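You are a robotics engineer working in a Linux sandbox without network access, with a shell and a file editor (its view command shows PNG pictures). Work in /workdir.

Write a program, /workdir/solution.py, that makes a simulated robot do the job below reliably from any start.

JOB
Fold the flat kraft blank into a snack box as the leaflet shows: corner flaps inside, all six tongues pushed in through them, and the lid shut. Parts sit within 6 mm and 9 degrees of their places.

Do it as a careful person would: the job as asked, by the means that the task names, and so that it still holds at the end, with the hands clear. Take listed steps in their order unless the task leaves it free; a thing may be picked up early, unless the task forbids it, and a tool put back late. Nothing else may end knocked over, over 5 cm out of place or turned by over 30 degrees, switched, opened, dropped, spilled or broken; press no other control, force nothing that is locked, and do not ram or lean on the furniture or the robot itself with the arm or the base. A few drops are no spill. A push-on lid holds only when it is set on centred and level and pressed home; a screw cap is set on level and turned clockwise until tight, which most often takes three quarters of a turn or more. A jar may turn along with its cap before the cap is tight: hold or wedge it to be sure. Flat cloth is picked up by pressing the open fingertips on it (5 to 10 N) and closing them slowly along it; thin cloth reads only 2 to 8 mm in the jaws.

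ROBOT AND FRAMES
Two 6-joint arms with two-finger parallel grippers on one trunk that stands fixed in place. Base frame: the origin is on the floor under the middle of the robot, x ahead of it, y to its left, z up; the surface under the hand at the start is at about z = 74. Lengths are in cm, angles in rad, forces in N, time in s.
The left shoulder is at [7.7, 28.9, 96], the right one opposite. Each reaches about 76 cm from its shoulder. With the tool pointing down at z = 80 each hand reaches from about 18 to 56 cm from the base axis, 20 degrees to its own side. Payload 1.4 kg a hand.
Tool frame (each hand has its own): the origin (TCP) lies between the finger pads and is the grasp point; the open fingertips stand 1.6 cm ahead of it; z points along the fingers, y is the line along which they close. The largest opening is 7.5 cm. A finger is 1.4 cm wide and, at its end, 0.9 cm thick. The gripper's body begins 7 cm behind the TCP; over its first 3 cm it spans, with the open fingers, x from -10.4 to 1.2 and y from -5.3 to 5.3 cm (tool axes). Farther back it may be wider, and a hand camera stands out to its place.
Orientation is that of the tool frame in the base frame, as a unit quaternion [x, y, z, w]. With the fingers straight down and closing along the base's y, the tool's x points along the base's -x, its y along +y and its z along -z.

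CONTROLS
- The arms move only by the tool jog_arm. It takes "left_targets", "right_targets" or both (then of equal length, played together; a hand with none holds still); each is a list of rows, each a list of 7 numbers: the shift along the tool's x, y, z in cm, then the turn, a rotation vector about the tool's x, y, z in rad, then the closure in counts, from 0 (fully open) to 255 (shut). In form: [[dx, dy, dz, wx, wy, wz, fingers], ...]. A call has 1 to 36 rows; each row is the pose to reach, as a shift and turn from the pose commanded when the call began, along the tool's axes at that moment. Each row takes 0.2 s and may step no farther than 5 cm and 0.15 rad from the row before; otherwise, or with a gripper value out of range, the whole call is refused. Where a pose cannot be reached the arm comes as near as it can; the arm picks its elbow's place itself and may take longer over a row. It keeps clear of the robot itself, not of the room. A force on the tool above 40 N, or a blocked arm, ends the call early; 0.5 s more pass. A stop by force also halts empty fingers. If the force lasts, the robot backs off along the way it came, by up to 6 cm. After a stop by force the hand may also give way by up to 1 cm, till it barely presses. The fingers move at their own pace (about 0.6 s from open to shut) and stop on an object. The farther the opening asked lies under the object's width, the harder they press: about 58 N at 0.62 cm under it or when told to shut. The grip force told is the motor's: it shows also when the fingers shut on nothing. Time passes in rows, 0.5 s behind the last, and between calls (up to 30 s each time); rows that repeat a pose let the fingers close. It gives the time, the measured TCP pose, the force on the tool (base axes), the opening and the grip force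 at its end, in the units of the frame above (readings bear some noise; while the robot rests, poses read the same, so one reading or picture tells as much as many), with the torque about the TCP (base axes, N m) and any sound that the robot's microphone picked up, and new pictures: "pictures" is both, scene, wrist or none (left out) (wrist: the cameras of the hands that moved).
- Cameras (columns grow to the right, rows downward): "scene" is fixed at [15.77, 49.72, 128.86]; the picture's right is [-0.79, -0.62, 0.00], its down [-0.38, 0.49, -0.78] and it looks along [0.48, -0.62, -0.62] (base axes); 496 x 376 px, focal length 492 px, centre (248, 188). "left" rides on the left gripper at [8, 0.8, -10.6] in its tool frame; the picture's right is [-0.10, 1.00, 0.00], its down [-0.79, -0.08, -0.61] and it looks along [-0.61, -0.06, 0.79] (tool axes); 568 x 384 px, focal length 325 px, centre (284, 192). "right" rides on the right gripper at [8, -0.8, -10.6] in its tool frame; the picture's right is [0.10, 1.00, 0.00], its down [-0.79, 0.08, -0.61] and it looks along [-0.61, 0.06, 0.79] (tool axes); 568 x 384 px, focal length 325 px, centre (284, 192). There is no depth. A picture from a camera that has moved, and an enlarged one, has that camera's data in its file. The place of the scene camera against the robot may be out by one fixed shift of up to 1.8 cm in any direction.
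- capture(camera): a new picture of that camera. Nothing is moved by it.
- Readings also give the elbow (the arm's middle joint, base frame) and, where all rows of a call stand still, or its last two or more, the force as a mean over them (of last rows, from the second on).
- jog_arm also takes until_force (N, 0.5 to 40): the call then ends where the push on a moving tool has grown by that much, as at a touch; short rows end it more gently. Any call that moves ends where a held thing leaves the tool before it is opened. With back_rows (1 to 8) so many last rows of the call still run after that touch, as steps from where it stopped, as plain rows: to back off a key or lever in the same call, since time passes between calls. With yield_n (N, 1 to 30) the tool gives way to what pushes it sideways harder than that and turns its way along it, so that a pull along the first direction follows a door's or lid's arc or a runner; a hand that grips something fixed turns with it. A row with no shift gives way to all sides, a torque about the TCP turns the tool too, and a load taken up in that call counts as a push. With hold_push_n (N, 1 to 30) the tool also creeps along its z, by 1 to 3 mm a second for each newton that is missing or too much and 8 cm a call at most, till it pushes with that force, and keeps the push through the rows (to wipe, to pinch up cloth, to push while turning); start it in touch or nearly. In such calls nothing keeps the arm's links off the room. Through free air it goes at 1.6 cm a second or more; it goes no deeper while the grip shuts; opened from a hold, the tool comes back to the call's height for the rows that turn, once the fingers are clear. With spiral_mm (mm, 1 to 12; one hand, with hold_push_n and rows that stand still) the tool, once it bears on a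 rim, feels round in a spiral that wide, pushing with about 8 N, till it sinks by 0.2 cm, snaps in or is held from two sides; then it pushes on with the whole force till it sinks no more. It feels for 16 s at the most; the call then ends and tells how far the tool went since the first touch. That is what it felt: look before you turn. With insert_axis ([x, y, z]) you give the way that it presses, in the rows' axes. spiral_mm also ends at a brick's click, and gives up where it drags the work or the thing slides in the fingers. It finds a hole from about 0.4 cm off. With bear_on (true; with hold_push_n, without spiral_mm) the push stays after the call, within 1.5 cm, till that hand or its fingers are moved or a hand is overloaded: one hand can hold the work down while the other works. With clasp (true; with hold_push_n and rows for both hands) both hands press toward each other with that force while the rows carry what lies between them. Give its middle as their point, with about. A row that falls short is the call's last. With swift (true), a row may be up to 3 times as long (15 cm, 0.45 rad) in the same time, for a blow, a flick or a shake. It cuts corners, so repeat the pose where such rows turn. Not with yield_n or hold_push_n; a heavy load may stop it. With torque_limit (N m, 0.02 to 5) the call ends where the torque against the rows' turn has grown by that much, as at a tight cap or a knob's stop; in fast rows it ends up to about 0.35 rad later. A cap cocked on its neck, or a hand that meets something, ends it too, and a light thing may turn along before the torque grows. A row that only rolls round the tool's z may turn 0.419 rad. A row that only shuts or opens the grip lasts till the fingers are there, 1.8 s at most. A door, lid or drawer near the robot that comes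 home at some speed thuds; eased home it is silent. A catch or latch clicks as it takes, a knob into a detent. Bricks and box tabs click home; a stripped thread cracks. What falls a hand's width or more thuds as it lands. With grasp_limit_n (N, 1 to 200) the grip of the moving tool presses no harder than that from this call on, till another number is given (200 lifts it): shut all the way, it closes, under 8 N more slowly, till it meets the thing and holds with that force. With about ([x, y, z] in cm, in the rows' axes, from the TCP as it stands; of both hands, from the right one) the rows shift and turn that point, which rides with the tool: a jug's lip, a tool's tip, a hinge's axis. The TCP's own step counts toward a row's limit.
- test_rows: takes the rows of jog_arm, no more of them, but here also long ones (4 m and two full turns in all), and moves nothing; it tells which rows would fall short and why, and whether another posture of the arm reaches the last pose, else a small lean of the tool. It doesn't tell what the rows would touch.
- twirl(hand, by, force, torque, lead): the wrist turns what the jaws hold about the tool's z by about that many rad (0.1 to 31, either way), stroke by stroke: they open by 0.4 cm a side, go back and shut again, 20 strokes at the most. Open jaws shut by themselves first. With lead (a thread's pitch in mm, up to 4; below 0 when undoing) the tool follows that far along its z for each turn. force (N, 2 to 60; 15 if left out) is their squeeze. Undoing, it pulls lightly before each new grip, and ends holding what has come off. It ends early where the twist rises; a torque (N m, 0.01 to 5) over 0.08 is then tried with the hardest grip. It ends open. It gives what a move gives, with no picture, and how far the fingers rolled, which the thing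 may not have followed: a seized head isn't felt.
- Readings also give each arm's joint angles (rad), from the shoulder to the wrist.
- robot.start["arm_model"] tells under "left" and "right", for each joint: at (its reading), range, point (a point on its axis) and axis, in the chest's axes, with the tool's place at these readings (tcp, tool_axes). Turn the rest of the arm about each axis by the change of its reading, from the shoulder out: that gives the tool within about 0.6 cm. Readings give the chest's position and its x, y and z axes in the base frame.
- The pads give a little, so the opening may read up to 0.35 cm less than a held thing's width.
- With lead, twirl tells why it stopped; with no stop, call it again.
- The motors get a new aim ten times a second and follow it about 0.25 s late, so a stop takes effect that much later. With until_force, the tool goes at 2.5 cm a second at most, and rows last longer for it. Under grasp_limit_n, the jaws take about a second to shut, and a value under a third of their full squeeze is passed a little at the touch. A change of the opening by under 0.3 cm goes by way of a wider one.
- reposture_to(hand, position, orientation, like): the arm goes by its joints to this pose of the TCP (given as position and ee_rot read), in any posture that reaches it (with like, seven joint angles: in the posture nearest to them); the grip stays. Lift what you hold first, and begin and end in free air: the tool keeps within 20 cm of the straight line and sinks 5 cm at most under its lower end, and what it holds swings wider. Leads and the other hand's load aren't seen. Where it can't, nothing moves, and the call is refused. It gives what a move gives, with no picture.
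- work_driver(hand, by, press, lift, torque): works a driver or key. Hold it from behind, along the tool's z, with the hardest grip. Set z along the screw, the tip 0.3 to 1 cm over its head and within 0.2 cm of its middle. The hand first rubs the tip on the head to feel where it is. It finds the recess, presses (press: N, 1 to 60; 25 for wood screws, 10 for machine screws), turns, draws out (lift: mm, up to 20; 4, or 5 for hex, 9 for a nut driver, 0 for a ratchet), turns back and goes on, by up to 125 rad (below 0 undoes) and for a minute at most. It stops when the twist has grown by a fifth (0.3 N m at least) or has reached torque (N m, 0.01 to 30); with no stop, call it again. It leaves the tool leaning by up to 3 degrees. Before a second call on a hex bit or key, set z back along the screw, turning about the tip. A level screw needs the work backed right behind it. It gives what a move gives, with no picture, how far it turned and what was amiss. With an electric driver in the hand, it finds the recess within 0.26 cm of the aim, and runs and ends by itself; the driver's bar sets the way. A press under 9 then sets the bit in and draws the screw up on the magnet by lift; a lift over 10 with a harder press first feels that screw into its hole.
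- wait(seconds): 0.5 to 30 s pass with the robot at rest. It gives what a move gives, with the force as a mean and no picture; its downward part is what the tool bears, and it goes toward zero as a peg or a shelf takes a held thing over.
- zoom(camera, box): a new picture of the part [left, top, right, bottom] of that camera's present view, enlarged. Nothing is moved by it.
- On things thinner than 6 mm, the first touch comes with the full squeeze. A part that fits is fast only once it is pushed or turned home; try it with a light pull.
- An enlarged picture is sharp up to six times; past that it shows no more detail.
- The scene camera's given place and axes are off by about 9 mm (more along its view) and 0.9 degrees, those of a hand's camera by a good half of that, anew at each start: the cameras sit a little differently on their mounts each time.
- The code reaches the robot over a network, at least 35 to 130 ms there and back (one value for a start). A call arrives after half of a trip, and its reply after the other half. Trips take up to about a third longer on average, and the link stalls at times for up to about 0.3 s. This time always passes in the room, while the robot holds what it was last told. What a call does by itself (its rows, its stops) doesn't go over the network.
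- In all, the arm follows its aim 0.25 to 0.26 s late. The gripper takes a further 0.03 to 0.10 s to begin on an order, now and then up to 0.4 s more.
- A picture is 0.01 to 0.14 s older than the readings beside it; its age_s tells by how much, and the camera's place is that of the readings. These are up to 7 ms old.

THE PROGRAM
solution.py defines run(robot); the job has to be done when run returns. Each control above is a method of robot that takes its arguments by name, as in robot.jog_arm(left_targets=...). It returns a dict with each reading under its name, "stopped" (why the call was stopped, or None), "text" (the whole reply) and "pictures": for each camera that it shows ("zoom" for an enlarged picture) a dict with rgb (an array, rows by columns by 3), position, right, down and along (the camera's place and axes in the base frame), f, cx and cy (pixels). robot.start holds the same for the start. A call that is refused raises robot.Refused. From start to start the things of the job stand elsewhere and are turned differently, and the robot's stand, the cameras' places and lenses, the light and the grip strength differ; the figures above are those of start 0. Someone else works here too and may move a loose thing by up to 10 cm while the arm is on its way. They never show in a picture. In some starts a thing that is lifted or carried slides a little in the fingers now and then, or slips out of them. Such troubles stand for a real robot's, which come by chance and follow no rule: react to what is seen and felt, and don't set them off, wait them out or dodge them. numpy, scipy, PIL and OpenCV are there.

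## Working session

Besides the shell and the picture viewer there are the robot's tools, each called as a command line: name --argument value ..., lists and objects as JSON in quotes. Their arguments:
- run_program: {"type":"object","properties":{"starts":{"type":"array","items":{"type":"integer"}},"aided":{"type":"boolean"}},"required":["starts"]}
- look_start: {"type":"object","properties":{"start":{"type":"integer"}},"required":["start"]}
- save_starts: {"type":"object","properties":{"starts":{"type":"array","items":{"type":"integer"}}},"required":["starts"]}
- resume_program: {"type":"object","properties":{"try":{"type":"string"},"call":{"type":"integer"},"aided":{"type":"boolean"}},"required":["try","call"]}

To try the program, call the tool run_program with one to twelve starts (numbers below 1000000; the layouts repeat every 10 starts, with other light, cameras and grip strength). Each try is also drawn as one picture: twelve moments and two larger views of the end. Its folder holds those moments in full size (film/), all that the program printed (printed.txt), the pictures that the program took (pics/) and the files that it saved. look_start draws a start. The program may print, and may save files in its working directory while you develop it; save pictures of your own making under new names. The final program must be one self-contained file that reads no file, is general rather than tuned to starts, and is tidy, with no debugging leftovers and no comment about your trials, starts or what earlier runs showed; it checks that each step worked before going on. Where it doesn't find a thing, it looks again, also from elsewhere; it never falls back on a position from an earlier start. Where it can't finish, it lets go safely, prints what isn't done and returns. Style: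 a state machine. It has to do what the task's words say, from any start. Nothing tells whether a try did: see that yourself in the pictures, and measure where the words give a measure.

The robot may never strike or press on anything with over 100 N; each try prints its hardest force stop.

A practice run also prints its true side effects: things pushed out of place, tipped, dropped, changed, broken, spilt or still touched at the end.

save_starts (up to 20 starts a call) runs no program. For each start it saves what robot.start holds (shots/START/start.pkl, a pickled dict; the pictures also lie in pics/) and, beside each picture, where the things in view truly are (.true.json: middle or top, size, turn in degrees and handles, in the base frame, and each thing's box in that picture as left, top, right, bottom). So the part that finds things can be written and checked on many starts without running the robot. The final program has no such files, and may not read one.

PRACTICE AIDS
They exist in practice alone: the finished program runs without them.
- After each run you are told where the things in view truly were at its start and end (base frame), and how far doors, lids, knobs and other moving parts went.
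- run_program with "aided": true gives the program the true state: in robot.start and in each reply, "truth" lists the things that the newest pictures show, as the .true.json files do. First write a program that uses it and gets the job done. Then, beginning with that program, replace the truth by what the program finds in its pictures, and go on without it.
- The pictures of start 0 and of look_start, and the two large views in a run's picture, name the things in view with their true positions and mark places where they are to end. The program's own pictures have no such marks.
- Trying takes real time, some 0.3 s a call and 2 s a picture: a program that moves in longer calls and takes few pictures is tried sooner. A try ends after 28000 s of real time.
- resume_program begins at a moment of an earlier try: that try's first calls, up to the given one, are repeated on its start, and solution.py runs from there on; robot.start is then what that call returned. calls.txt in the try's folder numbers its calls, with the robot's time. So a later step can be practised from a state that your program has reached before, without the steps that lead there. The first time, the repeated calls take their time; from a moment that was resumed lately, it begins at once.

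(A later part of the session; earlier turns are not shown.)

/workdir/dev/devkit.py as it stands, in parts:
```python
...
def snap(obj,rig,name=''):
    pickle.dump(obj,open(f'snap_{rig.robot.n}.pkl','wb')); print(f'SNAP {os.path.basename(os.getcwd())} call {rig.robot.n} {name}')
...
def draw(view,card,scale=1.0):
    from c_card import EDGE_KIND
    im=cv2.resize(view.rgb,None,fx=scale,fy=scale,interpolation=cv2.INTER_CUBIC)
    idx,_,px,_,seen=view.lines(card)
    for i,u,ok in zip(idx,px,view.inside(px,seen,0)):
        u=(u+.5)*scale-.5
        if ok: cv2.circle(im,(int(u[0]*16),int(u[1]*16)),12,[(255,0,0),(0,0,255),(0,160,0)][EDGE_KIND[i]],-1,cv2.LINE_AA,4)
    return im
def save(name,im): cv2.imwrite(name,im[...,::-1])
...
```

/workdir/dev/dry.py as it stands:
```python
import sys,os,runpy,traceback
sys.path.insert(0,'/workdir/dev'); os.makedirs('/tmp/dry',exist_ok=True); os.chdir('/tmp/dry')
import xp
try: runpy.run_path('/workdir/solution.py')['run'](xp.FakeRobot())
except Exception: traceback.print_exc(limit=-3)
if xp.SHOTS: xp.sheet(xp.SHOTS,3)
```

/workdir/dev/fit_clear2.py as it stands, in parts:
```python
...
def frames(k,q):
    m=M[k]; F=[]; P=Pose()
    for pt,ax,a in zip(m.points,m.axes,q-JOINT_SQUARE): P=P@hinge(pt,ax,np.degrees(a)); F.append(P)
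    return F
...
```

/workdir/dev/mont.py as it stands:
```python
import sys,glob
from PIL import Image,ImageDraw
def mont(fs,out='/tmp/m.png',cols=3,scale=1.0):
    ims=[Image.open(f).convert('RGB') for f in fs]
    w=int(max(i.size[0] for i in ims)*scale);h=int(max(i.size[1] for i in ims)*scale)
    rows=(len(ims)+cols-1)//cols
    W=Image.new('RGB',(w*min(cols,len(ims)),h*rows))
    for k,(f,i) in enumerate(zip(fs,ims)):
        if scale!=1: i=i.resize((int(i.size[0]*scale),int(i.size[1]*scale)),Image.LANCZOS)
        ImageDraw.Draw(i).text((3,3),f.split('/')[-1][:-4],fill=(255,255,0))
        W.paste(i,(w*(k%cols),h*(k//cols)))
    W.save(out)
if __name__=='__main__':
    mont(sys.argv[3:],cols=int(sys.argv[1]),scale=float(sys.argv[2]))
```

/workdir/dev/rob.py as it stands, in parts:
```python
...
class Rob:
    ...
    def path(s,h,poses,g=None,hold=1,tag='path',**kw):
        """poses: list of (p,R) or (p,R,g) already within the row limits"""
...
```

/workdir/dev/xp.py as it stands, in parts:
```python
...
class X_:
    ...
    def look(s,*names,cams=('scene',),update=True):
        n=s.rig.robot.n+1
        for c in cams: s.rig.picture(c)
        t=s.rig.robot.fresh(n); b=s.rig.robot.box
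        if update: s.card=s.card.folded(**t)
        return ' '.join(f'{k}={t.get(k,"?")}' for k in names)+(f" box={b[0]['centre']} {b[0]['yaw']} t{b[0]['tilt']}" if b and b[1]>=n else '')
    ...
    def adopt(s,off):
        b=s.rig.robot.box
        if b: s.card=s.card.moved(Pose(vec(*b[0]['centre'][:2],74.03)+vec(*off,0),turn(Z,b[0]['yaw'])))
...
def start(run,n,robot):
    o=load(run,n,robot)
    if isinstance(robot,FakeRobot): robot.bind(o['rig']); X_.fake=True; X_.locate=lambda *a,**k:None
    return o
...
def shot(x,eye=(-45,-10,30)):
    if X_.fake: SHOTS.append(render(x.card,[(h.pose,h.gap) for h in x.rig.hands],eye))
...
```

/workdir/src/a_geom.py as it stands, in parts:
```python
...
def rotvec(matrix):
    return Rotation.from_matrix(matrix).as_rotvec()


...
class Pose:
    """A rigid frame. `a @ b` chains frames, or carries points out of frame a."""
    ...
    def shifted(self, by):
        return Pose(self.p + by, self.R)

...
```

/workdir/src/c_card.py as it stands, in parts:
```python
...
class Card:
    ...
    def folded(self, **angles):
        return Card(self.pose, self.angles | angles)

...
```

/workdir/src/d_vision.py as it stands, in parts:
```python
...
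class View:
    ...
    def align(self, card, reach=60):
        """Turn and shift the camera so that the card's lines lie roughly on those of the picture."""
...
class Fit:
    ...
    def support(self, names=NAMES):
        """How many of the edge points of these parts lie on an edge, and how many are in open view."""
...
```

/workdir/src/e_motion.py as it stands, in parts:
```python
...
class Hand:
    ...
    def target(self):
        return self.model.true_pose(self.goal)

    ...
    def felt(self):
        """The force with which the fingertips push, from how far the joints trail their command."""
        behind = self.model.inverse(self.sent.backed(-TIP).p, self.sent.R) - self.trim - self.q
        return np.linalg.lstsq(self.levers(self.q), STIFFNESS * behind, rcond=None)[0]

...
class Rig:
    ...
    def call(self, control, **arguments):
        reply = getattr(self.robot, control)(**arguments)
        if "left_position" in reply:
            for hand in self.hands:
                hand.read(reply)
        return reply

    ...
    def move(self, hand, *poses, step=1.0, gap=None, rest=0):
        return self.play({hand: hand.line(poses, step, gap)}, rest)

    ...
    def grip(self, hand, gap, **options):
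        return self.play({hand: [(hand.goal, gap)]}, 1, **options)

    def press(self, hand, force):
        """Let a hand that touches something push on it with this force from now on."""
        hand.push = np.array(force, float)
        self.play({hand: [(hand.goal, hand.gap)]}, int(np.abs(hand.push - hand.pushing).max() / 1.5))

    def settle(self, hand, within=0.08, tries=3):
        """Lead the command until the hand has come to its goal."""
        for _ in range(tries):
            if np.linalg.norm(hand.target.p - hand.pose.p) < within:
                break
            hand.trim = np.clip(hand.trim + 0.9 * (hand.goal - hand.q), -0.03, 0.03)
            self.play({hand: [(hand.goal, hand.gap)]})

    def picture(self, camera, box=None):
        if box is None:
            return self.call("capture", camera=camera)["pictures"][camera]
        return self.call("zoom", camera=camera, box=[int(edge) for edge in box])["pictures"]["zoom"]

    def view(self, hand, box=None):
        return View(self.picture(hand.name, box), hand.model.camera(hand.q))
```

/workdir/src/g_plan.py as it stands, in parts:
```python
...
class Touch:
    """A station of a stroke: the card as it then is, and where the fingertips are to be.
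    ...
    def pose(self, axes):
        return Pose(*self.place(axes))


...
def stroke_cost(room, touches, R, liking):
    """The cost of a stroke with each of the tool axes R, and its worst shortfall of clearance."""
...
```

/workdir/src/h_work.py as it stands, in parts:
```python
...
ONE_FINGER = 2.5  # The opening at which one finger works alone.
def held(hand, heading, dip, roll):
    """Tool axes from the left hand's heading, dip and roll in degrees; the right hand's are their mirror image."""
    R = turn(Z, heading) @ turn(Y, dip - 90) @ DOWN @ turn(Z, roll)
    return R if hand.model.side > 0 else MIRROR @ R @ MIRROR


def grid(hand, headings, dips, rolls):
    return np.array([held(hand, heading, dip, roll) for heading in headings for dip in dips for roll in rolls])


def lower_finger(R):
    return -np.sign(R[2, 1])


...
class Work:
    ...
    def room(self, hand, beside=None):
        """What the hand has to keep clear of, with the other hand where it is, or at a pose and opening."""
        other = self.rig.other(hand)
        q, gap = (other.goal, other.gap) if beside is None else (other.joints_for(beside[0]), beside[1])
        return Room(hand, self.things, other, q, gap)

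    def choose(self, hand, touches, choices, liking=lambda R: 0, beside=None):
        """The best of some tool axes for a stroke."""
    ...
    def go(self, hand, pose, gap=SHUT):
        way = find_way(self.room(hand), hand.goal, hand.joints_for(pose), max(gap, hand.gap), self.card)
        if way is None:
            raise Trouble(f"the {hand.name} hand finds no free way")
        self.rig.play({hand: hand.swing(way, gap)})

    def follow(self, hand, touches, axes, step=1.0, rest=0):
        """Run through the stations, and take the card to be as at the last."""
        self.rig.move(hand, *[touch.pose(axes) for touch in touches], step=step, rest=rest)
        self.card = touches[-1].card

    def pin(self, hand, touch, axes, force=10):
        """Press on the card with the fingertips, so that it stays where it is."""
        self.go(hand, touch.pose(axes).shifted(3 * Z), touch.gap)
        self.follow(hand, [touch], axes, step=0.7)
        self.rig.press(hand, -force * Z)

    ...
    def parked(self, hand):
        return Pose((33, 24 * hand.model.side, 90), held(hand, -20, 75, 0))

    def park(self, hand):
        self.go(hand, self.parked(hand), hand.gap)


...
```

resume_program --try "038_start7" --call 286 --aided true

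```text
start 7: the program ran to its end; ended at 479 s after 37 calls; force stops 0; side effects: kraft front is still touched; picture: runs/039_start7/film.png
truly, at the start (base frame, cm): kraft snack box middle [44.6, -4.2, 74.0], turned -1.0 degrees; kraft snack box left back tongue middle [33.1, 0.0, 75.0], turned to -0.0 degrees (shut 65.0, open 0.0); kraft snack box left lid skirt middle [36.1, 13.9, 74.3], turned to 12.0 degrees (shut 90.0, open 0.0); kraft snack box left back corner flap middle [36.3, 4.5, 74.0], turned to 0.0 degrees (shut 90.0, open 0.0); kraft snack box left lid tongue middle [35.9, 17.7, 74.4], turned to -0.0 degrees (shut 36.0, open 0.0); kraft snack box left front corner flap middle [34.7, -12.6, 74.7], turned to -0.0 degrees (shut 90.0, open 0.0); kraft snack box left front tongue middle [32.9, -7.8, 75.0], turned to -0.0 degrees (shut 65.0, open 0.0); kraft snack box left lid corner flap middle [36.1, 21.2, 74.3], turned to -0.0 degrees (shut 90.0, open 0.0); kraft snack box left wall middle [34.7, -4.0, 74.7], turned to 11.9 degrees (shut 90.0, open 0.0); kraft snack box front wall middle [44.3, -13.0, 74.7], turned to 11.8 degrees (shut 90.0, open 0.0); kraft snack box lid middle [45.0, 13.7, 74.0], turned to -0.0 degrees (shut 90.0, open 0.0); kraft snack box back wall middle [44.8, 4.7, 74.0], turned to -0.0 degrees (shut 90.0, open 0.0); large gold collar middle [43.5, -30.0, 75.7], turned -90.0 degrees; kraft snack box lid lip middle [45.2, 21.0, 74.4], turned to 12.0 degrees (shut 90.0, open 0.0); kraft snack box right front corner flap middle [54.0, -13.1, 74.7], turned to -0.0 degrees (shut 90.0, open 0.0); kraft snack box right back corner flap middle [53.2, 4.0, 74.0], turned to 0.0 degrees (shut 90.0, open 0.0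)
truly, at the end (base frame, cm): kraft snack box middle [41.9, 0.6, 74.0], turned 95.0 degrees; kraft snack box right front tongue middle [45.3, 7.2, 79.0], turned to 42.4 degrees (shut 65.0, open 0.0); kraft snack box front wall middle [47.5, 1.0, 77.2], turned to 90.0 degrees (shut 90.0, open 0.0); kraft snack box right front corner flap middle [44.1, 7.5, 77.0], turned to 90.2 degrees (shut 90.0, open 0.0); kraft snack box right wall middle [41.3, 7.4, 77.1], turned to 90.4 degrees (shut 90.0, open 0.0); kraft snack box left front corner flap middle [45.2, -6.2, 77.0], turned to 86.1 degrees (shut 90.0, open 0.0); kraft snack box right back tongue middle [37.4, 7.1, 78.8], turned to -0.0 degrees (shut 65.0, open 0.0); kraft snack box left wall middle [42.6, -9.2, 75.0], turned to 19.3 degrees (shut 90.0, open 0.0); kraft snack box right back corner flap middle [32.7, 8.3, 74.1], turned to 0.3 degrees (shut 90.0, open 0.0); kraft snack box left back tongue middle [38.9, -11.1, 75.6], turned to -0.0 degrees (shut 65.0, open 0.0); kraft snack box back wall middle [33.0, -0.2, 74.1], turned to -0.1 degrees (shut 90.0, open 0.0); kraft snack box left back corner flap middle [34.1, -8.5, 74.1], turned to 1.0 degrees (shut 90.0, open 0.0); kraft snack box right lid skirt middle [23.3, 8.1, 73.3], turned to 12.0 degrees (shut 90.0, open 0.0); kraft snack box lid middle [24.0, -0.9, 73.0], turned to -9.9 degrees (shut 90.0, open 0.0); kraft snack box left lid skirt middle [24.7, -9.8, 73.3], turned to 12.0 degrees (shut 90.0, open 0.0); kraft tape roll middle [54.5, 34.5, 75.8], turned -90.0 degrees
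truly, parts that move: kraft snack box left back tongue turns from 65 (shut) to 0 (open) degrees: -0 at the start, -0 to -0 on the way, -0 at the end; kraft snack box left lid skirt turns from 90 (shut) to 0 (open) degrees: 12 at the start, 12 to 12 on the way, 12 at the end; kraft snack box left back corner flap turns from 90 (shut) to 0 (open) degrees: 0 at the start, 0 to 1 on the way, 1 at the end; kraft snack box left lid tongue turns from 36 (shut) to 0 (open) degrees: -0 at the start, -0 to -0 on the way, -0 at the end; kraft snack box left front corner flap turns from 90 (shut) to 0 (open) degrees: -0 at the start, -0 to 88.7 on the way, 86.1 at the end; kraft snack box left front tongue turns from 65 (shut) to 0 (open) degrees: -0 at the start, -0 to -0 on the way, -0 at the end; kraft snack box left lid corner flap turns from 90 (shut) to 0 (open) degrees: -0 at the start, -0 to -0 on the way, -0 at the end; kraft snack box left wall turns from 90 (shut) to 0 (open) degrees: 11.9 at the start, 11.9 to 24.5 on the way, 19.3 at the end
[-0.48 -0.04  0.01]
front=89.8 frontflapR=89.4 wallR=65.9 box=[41.8, 0.6, 74.0] 95.0 t0 [-0.54 -0.69 -7.78]
(array([-0.05]), array([-0.15]))
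  locate [41.16  0.91 74.02] [-0.01  0.01 96.07] (173, 235) {'front': 91.2, 'wallL': 18.3, 'frontflapL': 85.4, 'wallR': 63.9, 'frontflapR': 88.2}
front=90.0 frontflapR=90.2 wallR=90.4 fronttongueR=37.8 box=[41.8, 0.6, 74.0] 95.0 t0 [ 1.94 -1.39 -0.39]
  locate [41.17  0.96 74.02] [-0.01  0.01 96.04] (119, 167) {'front': 89.9, 'wallL': 18.3, 'frontflapL': 85.9, 'wallR': 90.1, 'frontflapR': 91.0, 'fronttongueR': 37.8}
SNAP 039_start7 call 301 
0 front=90.3 frontflapR=90.2 wallR=90.4 fronttongueR=78.9 box=[41.8, 0.6, 74.1] 95.0 t1 [ 3.09 -2.69 -0.63] [11.94 -4.3  -0.09]
0.25 front=90.1 frontflapR=90.2 wallR=90.4 fronttongueR=77.4 box=[41.8, 0.6, 74.1] 95.0 t0 [ 3.17 -2.96 -0.65] [11.85 -4.3   0.1 ]
0.5 front=90.1 frontflapR=90.2 wallR=90.4 fronttongueR=76.9 box=[41.8, 0.6, 74.1] 95.0 t0 [ 3.31 -2.78  0.07] [11.75 -4.33  0.4 ]
0.75 front=90.0 frontflapR=90.2 wallR=90.2 fronttongueR=75.6 box=[41.8, 0.6, 74.0] 95.0 t0 [ 2.35 -2.16  0.74] [11.63 -4.35  0.65]
1 front=90.0 frontflapR=90.1 wallR=90.4 fronttongueR=75.8 box=[41.8, 0.6, 74.0] 95.0 t0 [ 2.14 -1.63  0.93] [11.58 -4.3   0.96]
1.25 front=90.0 frontflapR=90.3 wallR=90.4 fronttongueR=75.8 box=[41.8, 0.6, 74.0] 95.0 t0 [ 2.68 -2.62  0.68] [11.52 -4.25  1.07]
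1.5 front=90.0 frontflapR=90.5 wallR=90.4 fronttongueR=75.7 box=[41.8, 0.6, 74.0] 95.0 t0 [ 2.93 -3.78  0.59] [11.53 -4.27  1.14]
1.8 front=90.0 frontflapR=91.3 wallR=90.4 fronttongueR=76.1 box=[41.9, 0.6, 74.0] 95.0 t0 [ 3.24 -5.18  0.39] [11.53 -4.27  1.21]
2.1 front=90.0 frontflapR=92.2 wallR=90.4 fronttongueR=76.2 box=[41.9, 0.6, 74.1] 95.0 t0 [ 3.76 -6.77 -0.16] [11.52 -4.25  1.26]
front=90.0 frontflapR=90.2 wallR=90.4 fronttongueR=42.4 box=[41.9, 0.6, 74.0] 95.0 t0
SNAP 039_start7 call 323
```

```bash
cd /workdir; ls runs/039_start7/pics; cat runs/039_start7/calls.txt | tail -40; python3 dev/mont.py 2 1 runs/039_start7/loc_301_*.png $(ls runs/039_start7/pics/*.png | tail -2)
```

```text
335_right.json
335_right.png
337_right.json
337_right.png
343_left.json
343_left.png
344_right.json
344_right.png
349_left.json
349_left.png
350_left.json
350_left.png
351_right.json
351_right.png
353_right.json
353_right.png
355_right.json
355_right.png
357_right.json
357_right.png
359_right.json
359_right.png
361_right.json
361_right.png
363_right.json
363_right.png
365_right.json
365_right.png
367_right.json
367_right.png
370_right.json
370_right.png
371_left.json
371_left.png
373_right.json
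373_right.png
374_left.json
374_left.png
284 443.5 s capture
285 443.7 s capture
286 443.8 s capture
287 445.5 s jog_arm
288 445.6 s capture
289 450.3 s jog_arm
290 451.1 s jog_arm
291 451.9 s jog_arm
292 452.7 s jog_arm
293 452.9 s capture
294 453.0 s capture
295 457.2 s jog_arm
296 458.0 s jog_arm
297 458.8 s jog_arm
298 459.7 s jog_arm
299 459.8 s capture
300 459.9 s capture
301 460.0 s capture
302 462.0 s jog_arm
303 462.2 s capture
304 463.6 s jog_arm
305 463.7 s capture
306 465.2 s jog_arm
307 465.3 s capture
308 466.7 s jog_arm
309 466.9 s capture
310 468.3 s jog_arm
311 468.4 s capture
312 469.9 s jog_arm
313 470.0 s capture
314 471.4 s jog_arm
315 471.6 s capture
316 473.0 s jog_arm
317 473.1 s capture
318 474.6 s jog_arm
319 474.7 s capture
320 474.9 s capture
321 479.1 s jog_arm
322 479.2 s capture
323 479.4 s capture
```

View /tmp/m.png

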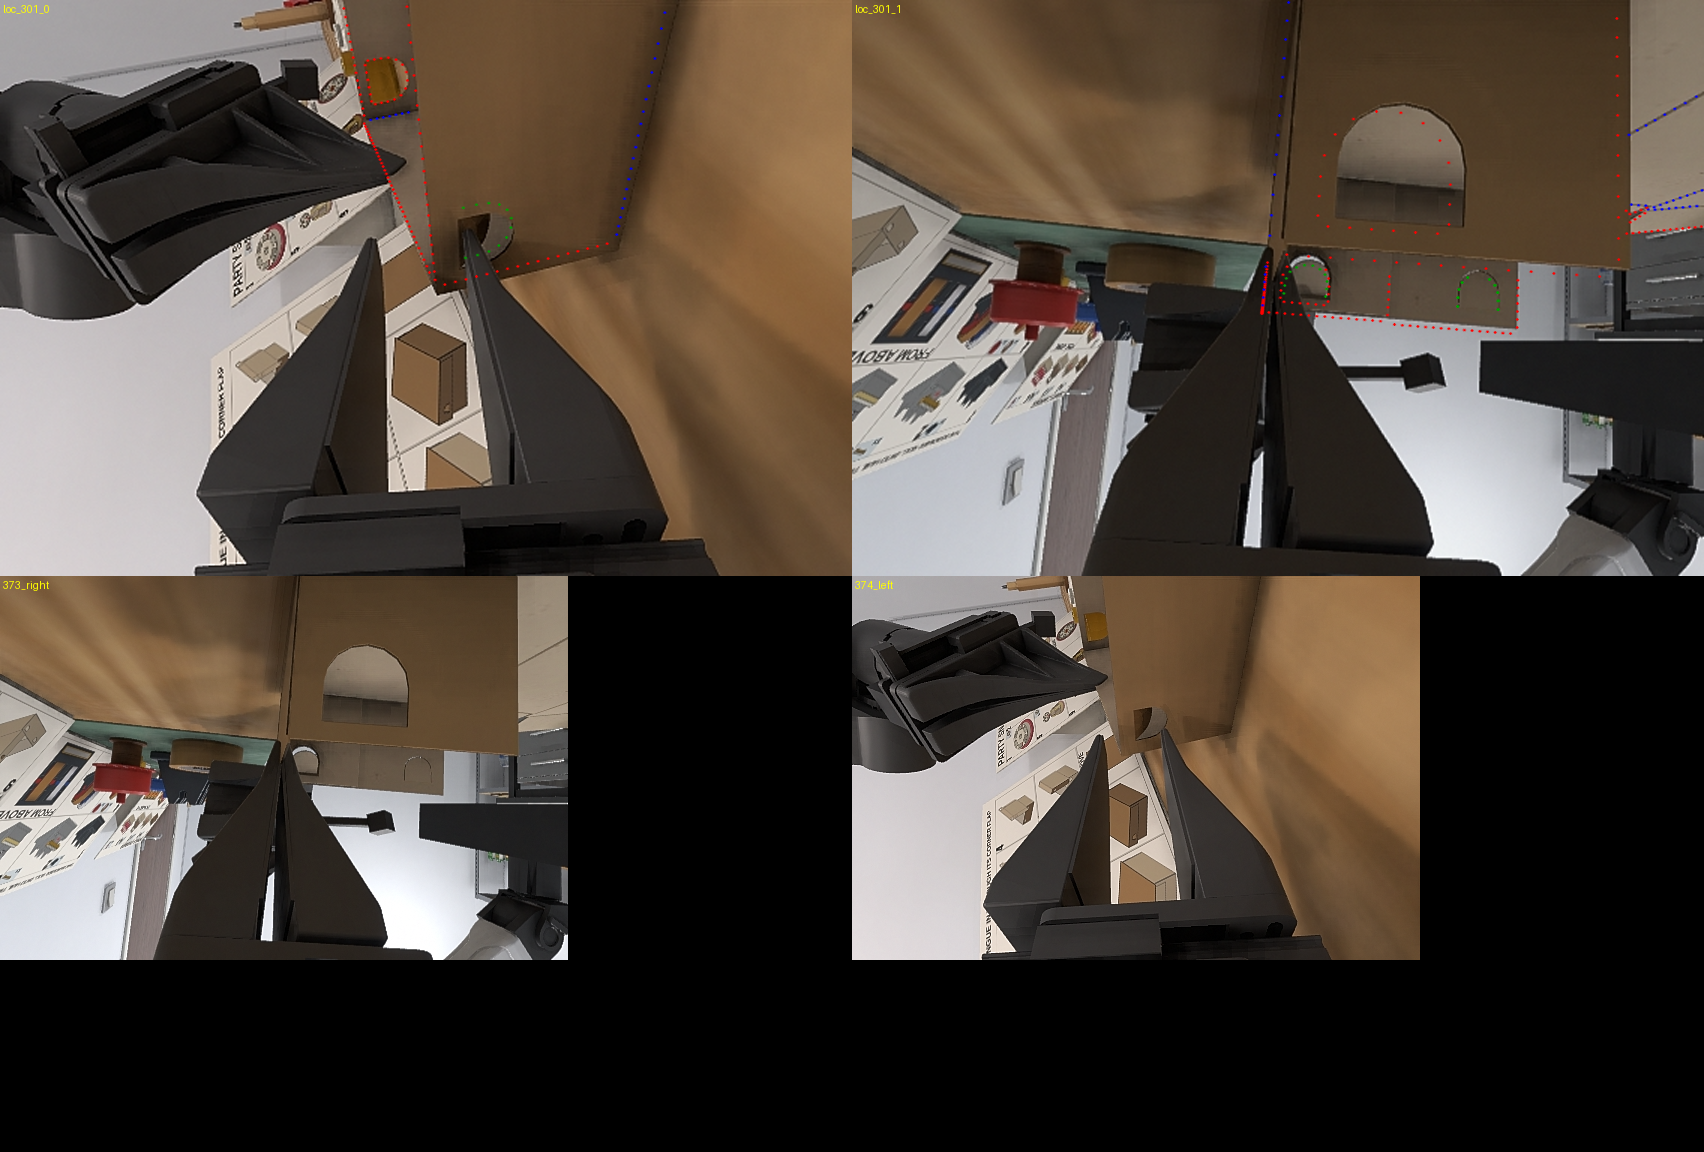

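```bash
cd /workdir; cp solution.py dev/exp_latch.py; cat > solution.py <<'E'
import sys
sys.path.insert(0,'/workdir/dev')
from xp import *
from h_work import carry,glide,on_panel,pinch_axes,slip_under,flap_stroke,leaning
I3=np.eye(3); G=ONE_FINGER
def error(w,h):
    """pose error of the hand in the card's world: true = E @ believed"""
    if X_.fake: return Pose()
    v=w.rig.view(h); p0=v.pose; v.align(w.card,40); v.prior=v.pose
    f=Fit(w.card,[v],(0,)*6,{},(.5,.5,.5,2,2,2),(10,7,5,3,3,2)); E=v.pose@p0.inv()
    print('  err',f.support(),E@h.pose.p-h.pose.p,np.degrees(rotvec(E.R))); save(f'err_{w.rig.robot.n}.png',draw(v,w.card,1.5)); return E
def run(robot):
    o=start('039_start7',323,robot); rig=o['rig']; w=o['w']; L,R=rig.hands
    w.card=w.card.folded(front=90,wallR=90.4,frontflapR=90.2,fronttongueR=42)
    N=('front','frontflapR','wallR','fronttongueR','backtongueR')
    def poke(y,dip,G,depths,drop=.8):
        A=held(L,-80,dip,-90); f=lower_finger(A)
        def st(depth,drop=drop):
            k=w.card; F=k.frames['wallR']; return Touch(k,F@(12.37-drop,y,depth-.08),None,G,f,without=('wallR','frontflapR'))
        print(stroke_cost(w.room(L),[st(-2),st(0),st(1)],A[None],lambda R:0))
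        w.go(L,st(-2).pose(A),G); rig.settle(L); E=error(w,L); d0=L.pose.p-E@L.pose.p; shot(w)
        for d in depths:
            rig.move(L,st(d).pose(A).shifted(d0),step=.2,rest=2)
            print(d,w.look(*N,cams=('left',),update=False),L.felt(),w.card.frames['wallR'].inv()@(L.pose@(0,f*(G+.9)/2,0)-d0))
        rig.move(L,st(-2).pose(A).shifted(d0),step=.3)
    poke(3.9,15,G,(0,.3,.6,-1,1.0,-1.5))
    poke(-3.9,0,4.5,(0,.6,1.2,-1.5),.7)
    rig.press(R,0*Z); rig.grip(R,3); rig.move(R,R.target.shifted(4*Z)); print(w.look(*N,cams=('right',),update=False))
    r=rig.call('wait',seconds=30); print(w.look(*N,cams=('right','left'),update=False)); print(r.keys())
    snap(o,rig)
E
python3 dev/dry.py | tail -20
```

```text
(array([-0.3]), array([-1.82]))
0 front=? frontflapR=? wallR=? fronttongueR=? backtongueR=? [-0.63  1.1   1.32] [11.44  3.86 -0.01]
0.3 front=? frontflapR=? wallR=? fronttongueR=? backtongueR=? [-0.7   1.16  1.34] [11.44  3.84  0.29]
0.6 front=? frontflapR=? wallR=? fronttongueR=? backtongueR=? [-0.75  1.21  1.35] [11.45  3.84  0.6 ]
-1 front=? frontflapR=? wallR=? fronttongueR=? backtongueR=? [ 0.69 -1.12 -1.31] [11.7   3.95 -1.15]
1.0 front=? frontflapR=? wallR=? fronttongueR=? backtongueR=? [-0.76  1.23  1.34] [11.45  3.83  1.  ]
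-1.5 front=? frontflapR=? wallR=? fronttongueR=? backtongueR=? [ 0.77 -1.18 -1.36] [11.7   3.97 -1.65]
(array([inf]), array([inf]))Traceback (most recent call last):
  File "/workdir/solution.py", line 21, in poke
    w.go(L,st(-2).pose(A),G); rig.settle(L); E=error(w,L); d0=L.pose.p-E@L.pose.p; shot(w)
    ~~~~^^^^^^^^^^^^^^^^^^^^
  File "/workdir/src/h_work.py", line 51, in go
    way = find_way(self.room(hand), hand.goal, hand.joints_for(pose), max(gap, hand.gap), self.card)
                                               ~~~~~~~~~~~~~~~^^^^^^
  File "/workdir/src/e_motion.py", line 48, in joints_for
    raise Trouble(f"the {self.name} hand cannot reach {pose.p.round(1)}")
e_motion.Trouble: the left hand cannot reach [44.1 10.3 81.5]
```

resume_program --try "039_start7" --call 323 --aided true

```text
start 7: the program crashed; ended at 502 s after 18 calls; force stops 0; side effects: kraft front is still touched; picture: runs/040_start7/film.png
truly, at the start (base frame, cm): kraft snack box middle [44.6, -4.2, 74.0], turned -1.0 degrees; kraft snack box left back tongue middle [33.1, 0.0, 75.0], turned to -0.0 degrees (shut 65.0, open 0.0); kraft snack box left lid skirt middle [36.1, 13.9, 74.3], turned to 12.0 degrees (shut 90.0, open 0.0); kraft snack box left back corner flap middle [36.3, 4.5, 74.0], turned to 0.0 degrees (shut 90.0, open 0.0); kraft snack box left lid tongue middle [35.9, 17.7, 74.4], turned to -0.0 degrees (shut 36.0, open 0.0); kraft snack box left front corner flap middle [34.7, -12.6, 74.7], turned to -0.0 degrees (shut 90.0, open 0.0); kraft snack box left front tongue middle [32.9, -7.8, 75.0], turned to -0.0 degrees (shut 65.0, open 0.0); kraft snack box left lid corner flap middle [36.1, 21.2, 74.3], turned to -0.0 degrees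 (shut 90.0, open 0.0); kraft snack box left wall middle [34.7, -4.0, 74.7], turned to 11.9 degrees (shut 90.0, open 0.0); kraft snack box front wall middle [44.3, -13.0, 74.7], turned to 11.8 degrees (shut 90.0, open 0.0); kraft snack box lid middle [45.0, 13.7, 74.0], turned to -0.0 degrees (shut 90.0, open 0.0); kraft snack box back wall middle [44.8, 4.7, 74.0], turned to -0.0 degrees (shut 90.0, open 0.0); large gold collar middle [43.5, -30.0, 75.7], turned -90.0 degrees; kraft snack box lid lip middle [45.2, 21.0, 74.4], turned to 12.0 degrees (shut 90.0, open 0.0); kraft snack box right front corner flap middle [54.0, -13.1, 74.7], turned to -0.0 degrees (shut 90.0, open 0.0); kraft snack box right back corner flap middle [53.2, 4.0, 74.0], turned to 0.0 degrees (shut 90.0, open 0.0)
truly, at the end (base frame, cm): kraft snack box middle [42.0, 0.3, 74.0], turned 94.0 degrees; kraft snack box right back tongue middle [37.6, 6.5, 78.9], turned to 34.1 degrees (shut 65.0, open 0.0); kraft snack box front wall middle [47.7, 0.7, 77.2], turned to 90.0 degrees (shut 90.0, open 0.0); kraft snack box right wall middle [41.5, 7.2, 77.1], turned to 89.2 degrees (shut 90.0, open 0.0); kraft snack box left front corner flap middle [45.3, -6.5, 77.0], turned to 86.0 degrees (shut 90.0, open 0.0); kraft snack box right back corner flap middle [32.9, 8.1, 74.1], turned to 0.3 degrees (shut 90.0, open 0.0); kraft snack box right front corner flap middle [44.3, 7.2, 77.0], turned to 90.1 degrees (shut 90.0, open 0.0); kraft snack box right front tongue middle [45.4, 7.2, 78.9], turned to 23.7 degrees (shut 65.0, open 0.0); kraft snack box left wall middle [42.7, -9.4, 75.0], turned to 19.3 degrees (shut 90.0, open 0.0); kraft snack box back wall middle [33.1, -0.4, 74.1], turned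 to -0.1 degrees (shut 90.0, open 0.0); kraft snack box left back tongue middle [38.9, -11.4, 75.6], turned to -0.0 degrees (shut 65.0, open 0.0); kraft snack box right lid skirt middle [23.5, 7.9, 73.3], turned to 12.0 degrees (shut 90.0, open 0.0); kraft snack box left back corner flap middle [34.1, -8.8, 74.1], turned to 1.0 degrees (shut 90.0, open 0.0); kraft snack box lid middle [24.1, -1.0, 73.0], turned to -9.9 degrees (shut 90.0, open 0.0); kraft snack box right lid corner flap middle [16.3, 7.5, 72.1], turned to -0.0 degrees (shut 90.0, open 0.0); kraft snack box left lid skirt middle [24.7, -9.9, 73.3], turned to 12.0 degrees (shut 90.0, open 0.0)
truly, parts that move: kraft snack box left back tongue turns from 65 (shut) to 0 (open) degrees: -0 at the start, -0 to -0 on the way, -0 at the end; kraft snack box left lid skirt turns from 90 (shut) to 0 (open) degrees: 12 at the start, 12 to 12 on the way, 12 at the end; kraft snack box left back corner flap turns from 90 (shut) to 0 (open) degrees: 0 at the start, 0 to 1 on the way, 1 at the end; kraft snack box left lid tongue turns from 36 (shut) to 0 (open) degrees: -0 at the start, -0 to -0 on the way, -0 at the end; kraft snack box left front corner flap turns from 90 (shut) to 0 (open) degrees: -0 at the start, -0 to 86 on the way, 86 at the end; kraft snack box left front tongue turns from 65 (shut) to 0 (open) degrees: -0 at the start, -0 to -0 on the way, -0 at the end; kraft snack box left lid corner flap turns from 90 (shut) to 0 (open) degrees: -0 at the start, -0 to -0 on the way, -0 at the end; kraft snack box left wall turns from 90 (shut) to 0 (open) degrees: 11.9 at the start, 11.9 to 20.6 on the way, 19.3 at the end
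(array([-0.3]), array([-1.82]))
  err (185, 201) [-0.57 -0.    0.1 ] [0.22 0.12 1.48]
0 front=89.9 frontflapR=90.1 wallR=89.2 fronttongueR=23.7 backtongueR=33.8 box=[42.0, 0.2, 74.0] 94.0 t0 [ 3.92 -1.2   2.58] [11.39  4.16  0.12]
0.3 front=90.0 frontflapR=90.1 wallR=89.2 fronttongueR=23.7 backtongueR=50.7 box=[42.0, 0.2, 74.0] 94.0 t0 [ 3.58 -1.    2.29] [11.43  4.11  0.43]
0.6 front=90.0 frontflapR=90.1 wallR=89.2 fronttongueR=23.7 backtongueR=62.8 box=[42.0, 0.2, 74.0] 94.0 t0 [ 3.98 -1.34  1.57] [11.46  4.1   0.72]
-1 front=89.9 frontflapR=90.1 wallR=89.2 fronttongueR=23.7 backtongueR=31.0 box=[42.0, 0.2, 74.0] 94.0 t0 [2.84 0.24 4.67] [11.41  3.97 -0.74]
1.0 front=90.0 frontflapR=90.1 wallR=89.2 fronttongueR=23.7 backtongueR=66.8 box=[42.0, 0.3, 74.0] 94.0 t0 [ 2.02 -0.07  4.01] [11.37  3.95  1.13]
-1.5 front=90.0 frontflapR=90.1 wallR=89.2 fronttongueR=23.7 backtongueR=34.1 box=[42.0, 0.3, 74.0] 94.0 t0 [ 3.66 -0.24  4.32] [11.4   3.99 -1.24]
(array([inf]), array([inf]))
Traceback (most recent call last):
  File "solution.py", line 27, in run
    poke(-3.9,0,4.5,(0,.6,1.2,-1.5),.7)
    ~~~~^^^^^^^^^^^^^^^^^^^^^^^^^^^^^^^
  File "solution.py", line 21, in poke
    w.go(L,st(-2).pose(A),G); rig.settle(L); E=error(w,L); d0=L.pose.p-E@L.pose.p; shot(w)
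    ~~~~^^^^^^^^^^^^^^^^^^^^
  File "/workdir/src/h_work.py", line 51, in go
    way = find_way(self.room(hand), hand.goal, hand.joints_for(pose), max(gap, hand.gap), self.card)
                                               ~~~~~~~~~~~~~~~^^^^^^
  File "/workdir/src/e_motion.py", line 48, in joints_for
    raise Trouble(f"the {self.name} hand cannot reach {pose.p.round(1)}")
e_motion.Trouble: the left hand cannot reach [44.1 10.3 81.5]
```

```bash
cd /workdir; cat > solution.py <<'E'
import sys
sys.path.insert(0,'/workdir/dev')
from xp import *
from h_work import carry,glide,on_panel,pinch_axes,slip_under,flap_stroke,leaning
I3=np.eye(3); G=ONE_FINGER
PINS=lambda o:grid(o,range(-90,1,15),(45,55,65,75),range(-120,121,30))
def error(w,h):
    """pose error of the hand in the card's world: true = E @ believed"""
    if X_.fake: return Pose()
    v=w.rig.view(h); p0=v.pose; v.align(w.card,40); v.prior=v.pose
    f=Fit(w.card,[v],(0,)*6,{},(.5,.5,.5,2,2,2),(10,7,5,3,3,2)); E=v.pose@p0.inv()
    print('  err',f.support(),E@h.pose.p-h.pose.p,np.degrees(rotvec(E.R))); save(f'err_{w.rig.robot.n}.png',draw(v,w.card,1.5)); return E
def run(robot):
    o=start('039_start7',323,robot); rig=o['rig']; w=o['w']; L,R=rig.hands
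    w.card=w.card.folded(front=90,wallR=90.4,frontflapR=90.2,fronttongueR=42)
    N=('front','frontflapR','wallR','fronttongueR','backtongueR')
    print(w.look(*N,cams=('right',),update=False)); rig.picture('right',(270,140,370,207))
    rig.press(R,0*Z); rig.grip(R,3); rig.move(R,R.target.shifted(4*Z)); print('free',w.look(*N,cams=('right',),update=False))
    r=rig.call('wait',seconds=30); print('later',w.look(*N,cams=('right',),update=False)); print([k for k in r if not k.startswith(('left','right'))])
    w.adopt(w.off); w.park(L)
    c=w.card; pin=Touch(c,c.pose@(-1,-1,.03),Z)
    F=c.frames['wallR']; st=lambda d:Touch(c,F@(12.6,1,-d),F.R[:,2],without=('wallR',))
    A=w.choose(L,[st(-1),st(2)],grid(L,range(-90,1,15),(55,65,75,85),range(-120,121,30)),beside=(w.parked(R),0))
    B=w.choose(R,[Touch(c,c.pose@(-3,2,.03),Z)],PINS(R),beside=(st(-1).pose(A),0))
    w.pin(R,Touch(c,c.pose@(-3,2,.03),Z),B,12); w.go(L,st(-1).pose(A).shifted(2*Z)); w.follow(L,[st(-1)],A); shot(w)
    for d in (-.3,0,.5,1,1.5,2,2.5,3,4):
        w.follow(L,[st(d)],A,.25,2); print(d,w.look(*N,cams=('scene',),update=False),L.felt())
    w.follow(L,[st(-1)],A,.5,2); print(w.look(*N,cams=('scene',),update=False),L.felt())
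E
python3 dev/dry.py | tail -20
```

```text
front=? frontflapR=? wallR=? fronttongueR=? backtongueR=?
free front=? frontflapR=? wallR=? fronttongueR=? backtongueR=?
later front=? frontflapR=? wallR=? fronttongueR=? backtongueR=?
['stopped', 'text', 'pictures']
   choose left (-75, 75, 60) -0.3 -1.1
   choose right (-30, 45, -60) -0.1 -0.2
-0.3 front=? frontflapR=? wallR=? fronttongueR=? backtongueR=? [ 0.77 -0.91 -1.3 ]
0 front=? frontflapR=? wallR=? fronttongueR=? backtongueR=? [ 0.78 -0.9  -1.31]
0.5 front=? frontflapR=? wallR=? fronttongueR=? backtongueR=? [ 0.79 -0.9  -1.32]
1 front=? frontflapR=? wallR=? fronttongueR=? backtongueR=? [ 0.8  -0.9  -1.34]
1.5 front=? frontflapR=? wallR=? fronttongueR=? backtongueR=? [ 0.81 -0.89 -1.35]
2 front=? frontflapR=? wallR=? fronttongueR=? backtongueR=? [ 0.82 -0.89 -1.36]
2.5 front=? frontflapR=? wallR=? fronttongueR=? backtongueR=? [ 0.83 -0.88 -1.37]
3 front=? frontflapR=? wallR=? fronttongueR=? backtongueR=? [ 0.85 -0.88 -1.39]
4 front=? frontflapR=? wallR=? fronttongueR=? backtongueR=? [ 0.87 -0.87 -1.41]
front=? frontflapR=? wallR=? fronttongueR=? backtongueR=? [-0.74  0.9   1.29]
```

resume_program --try "039_start7" --call 323 --aided true

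```text
start 7: the program ran to its end; ended at 554 s after 34 calls; force stops 0; side effects: kraft is still touched; picture: runs/041_start7/film.png
truly, at the start (base frame, cm): kraft snack box middle [44.6, -4.2, 74.0], turned -1.0 degrees; kraft snack box left back tongue middle [33.1, 0.0, 75.0], turned to -0.0 degrees (shut 65.0, open 0.0); kraft snack box left lid skirt middle [36.1, 13.9, 74.3], turned to 12.0 degrees (shut 90.0, open 0.0); kraft snack box left back corner flap middle [36.3, 4.5, 74.0], turned to 0.0 degrees (shut 90.0, open 0.0); kraft snack box left lid tongue middle [35.9, 17.7, 74.4], turned to -0.0 degrees (shut 36.0, open 0.0); kraft snack box left front corner flap middle [34.7, -12.6, 74.7], turned to -0.0 degrees (shut 90.0, open 0.0); kraft snack box left front tongue middle [32.9, -7.8, 75.0], turned to -0.0 degrees (shut 65.0, open 0.0); kraft snack box left lid corner flap middle [36.1, 21.2, 74.3], turned to -0.0 degrees (shut 90.0, open 0.0); kraft snack box left wall middle [34.7, -4.0, 74.7], turned to 11.9 degrees (shut 90.0, open 0.0); kraft snack box front wall middle [44.3, -13.0, 74.7], turned to 11.8 degrees (shut 90.0, open 0.0); kraft snack box lid middle [45.0, 13.7, 74.0], turned to -0.0 degrees (shut 90.0, open 0.0); kraft snack box back wall middle [44.8, 4.7, 74.0], turned to -0.0 degrees (shut 90.0, open 0.0); large gold collar middle [43.5, -30.0, 75.7], turned -90.0 degrees; kraft snack box lid lip middle [45.2, 21.0, 74.4], turned to 12.0 degrees (shut 90.0, open 0.0); kraft snack box right front corner flap middle [54.0, -13.1, 74.7], turned to -0.0 degrees (shut 90.0, open 0.0); kraft snack box right back corner flap middle [53.2, 4.0, 74.0], turned to 0.0 degrees (shut 90.0, open 0.0)
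truly, at the end (base frame, cm): kraft snack box middle [41.9, 0.2, 74.0], turned 94.0 degrees; kraft snack box right wall middle [41.3, 8.7, 76.6], turned to 57.0 degrees (shut 90.0, open 0.0); kraft snack box back wall middle [33.1, -0.5, 74.0], turned to 0.0 degrees (shut 90.0, open 0.0); kraft snack box left wall middle [42.6, -9.6, 75.1], turned to 19.5 degrees (shut 90.0, open 0.0); kraft snack box right front tongue middle [45.2, 9.7, 78.3], turned to 23.5 degrees (shut 65.0, open 0.0); kraft snack box right front corner flap middle [46.8, 7.3, 78.2], turned to 89.0 degrees (shut 90.0, open 0.0); kraft snack box left back corner flap middle [34.1, -8.9, 74.1], turned to 1.0 degrees (shut 90.0, open 0.0); kraft snack box left back tongue middle [38.9, -11.5, 75.6], turned to -0.0 degrees (shut 65.0, open 0.0); kraft snack box left front corner flap middle [47.8, -6.4, 78.2], turned to 85.9 degrees (shut 90.0, open 0.0); kraft snack box right back corner flap middle [32.9, 8.0, 74.1], turned to 0.3 degrees (shut 90.0, open 0.0); kraft snack box front wall middle [49.6, 0.7, 76.5], turned to 51.0 degrees (shut 90.0, open 0.0); kraft snack box lid middle [24.1, -1.1, 73.0], turned to -9.9 degrees (shut 90.0, open 0.0); kraft snack box left lid skirt middle [24.7, -10.0, 73.3], turned to 12.0 degrees (shut 90.0, open 0.0); kraft snack box right lid skirt middle [23.5, 7.8, 73.3], turned to 12.0 degrees (shut 90.0, open 0.0); kraft snack box lid lip middle [16.9, -1.6, 72.1], turned to 12.0 degrees (shut 90.0, open 0.0); kraft snack box left lid corner flap middle [17.5, -10.7, 72.1], turned to 0.1 degrees (shut 90.0, open 0.0)
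truly, parts that move: kraft snack box left back tongue turns from 65 (shut) to 0 (open) degrees: -0 at the start, -0 to -0 on the way, -0 at the end; kraft snack box left lid skirt turns from 90 (shut) to 0 (open) degrees: 12 at the start, 12 to 12 on the way, 12 at the end; kraft snack box left back corner flap turns from 90 (shut) to 0 (open) degrees: 0 at the start, 0 to 1 on the way, 1 at the end; kraft snack box left lid tongue turns from 36 (shut) to 0 (open) degrees: -0 at the start, -0 to -0 on the way, -0 at the end; kraft snack box left front corner flap turns from 90 (shut) to 0 (open) degrees: -0 at the start, -0 to 85.9 on the way, 85.9 at the end; kraft snack box left front tongue turns from 65 (shut) to 0 (open) degrees: -0 at the start, -0 to -0 on the way, -0 at the end; kraft snack box left lid corner flap turns from 90 (shut) to 0 (open) degrees: -0 at the start, -0 to 0.1 on the way, 0.1 at the end; kraft snack box left wall turns from 90 (shut) to 0 (open) degrees: 11.9 at the start, 11.9 to 19.5 on the way, 19.5 at the end
front=89.8 frontflapR=90.1 wallR=89.2 fronttongueR=23.7 backtongueR=-0.0 box=[42.0, 0.2, 74.0] 94.0 t0
free front=88.0 frontflapR=90.1 wallR=89.2 fronttongueR=23.7 backtongueR=-0.0 box=[42.0, 0.2, 74.1] 94.0 t0
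later front=88.0 frontflapR=90.1 wallR=89.2 fronttongueR=23.7 backtongueR=-0.0 box=[42.0, 0.2, 74.1] 94.0 t0
['stopped', 'text', 'time_s', 'chest position', 'chest axes', 'truth', 'pictures']
   choose left (-75, 75, 60) -0.3 -1.1
   choose right (-30, 45, -60) 0.2 0.1
-0.3 front=88.0 frontflapR=90.1 wallR=89.2 fronttongueR=23.7 backtongueR=-0.0 box=[41.9, 0.2, 74.0] 94.0 t0 [-0.16  0.64  1.31]
0 front=88.0 frontflapR=90.1 wallR=89.2 fronttongueR=23.7 backtongueR=-0.0 box=[41.9, 0.2, 74.0] 94.0 t0 [-0.05  0.68  0.97]
0.5 front=88.0 frontflapR=90.1 wallR=89.2 fronttongueR=23.7 backtongueR=-0.0 box=[41.9, 0.2, 74.0] 94.0 t0 [0.06 1.32 0.89]
1 front=88.0 frontflapR=89.6 wallR=88.9 fronttongueR=23.5 backtongueR=-0.0 box=[41.9, 0.2, 74.0] 94.0 t0 [0.38 1.75 1.09]
1.5 front=51.1 frontflapR=89.0 wallR=67.5 fronttongueR=23.6 backtongueR=-0.0 box=[41.9, 0.2, 74.0] 94.0 t0 [-0.06  0.58  0.84]
2 front=51.1 frontflapR=89.0 wallR=67.5 fronttongueR=23.5 backtongueR=-0.0 box=[41.9, 0.2, 74.0] 94.0 t0 [-0.28  0.79  1.02]
2.5 front=51.1 frontflapR=89.0 wallR=67.5 fronttongueR=23.5 backtongueR=-0.0 box=[41.9, 0.2, 74.0] 94.0 t0 [0.48 0.36 0.26]
3 front=51.0 frontflapR=89.0 wallR=64.5 fronttongueR=23.5 backtongueR=-0.0 box=[41.9, 0.2, 74.0] 94.0 t0 [-1.05  0.95  1.63]
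4 front=51.0 frontflapR=89.0 wallR=57.0 fronttongueR=23.5 backtongueR=-0.0 box=[41.9, 0.2, 74.0] 94.0 t0 [-0.62  0.34  1.37]
front=51.0 frontflapR=89.0 wallR=57.0 fronttongueR=23.5 backtongueR=-0.0 box=[41.9, 0.2, 74.0] 94.0 t0 [ 0.32 -0.58 -0.15]
```

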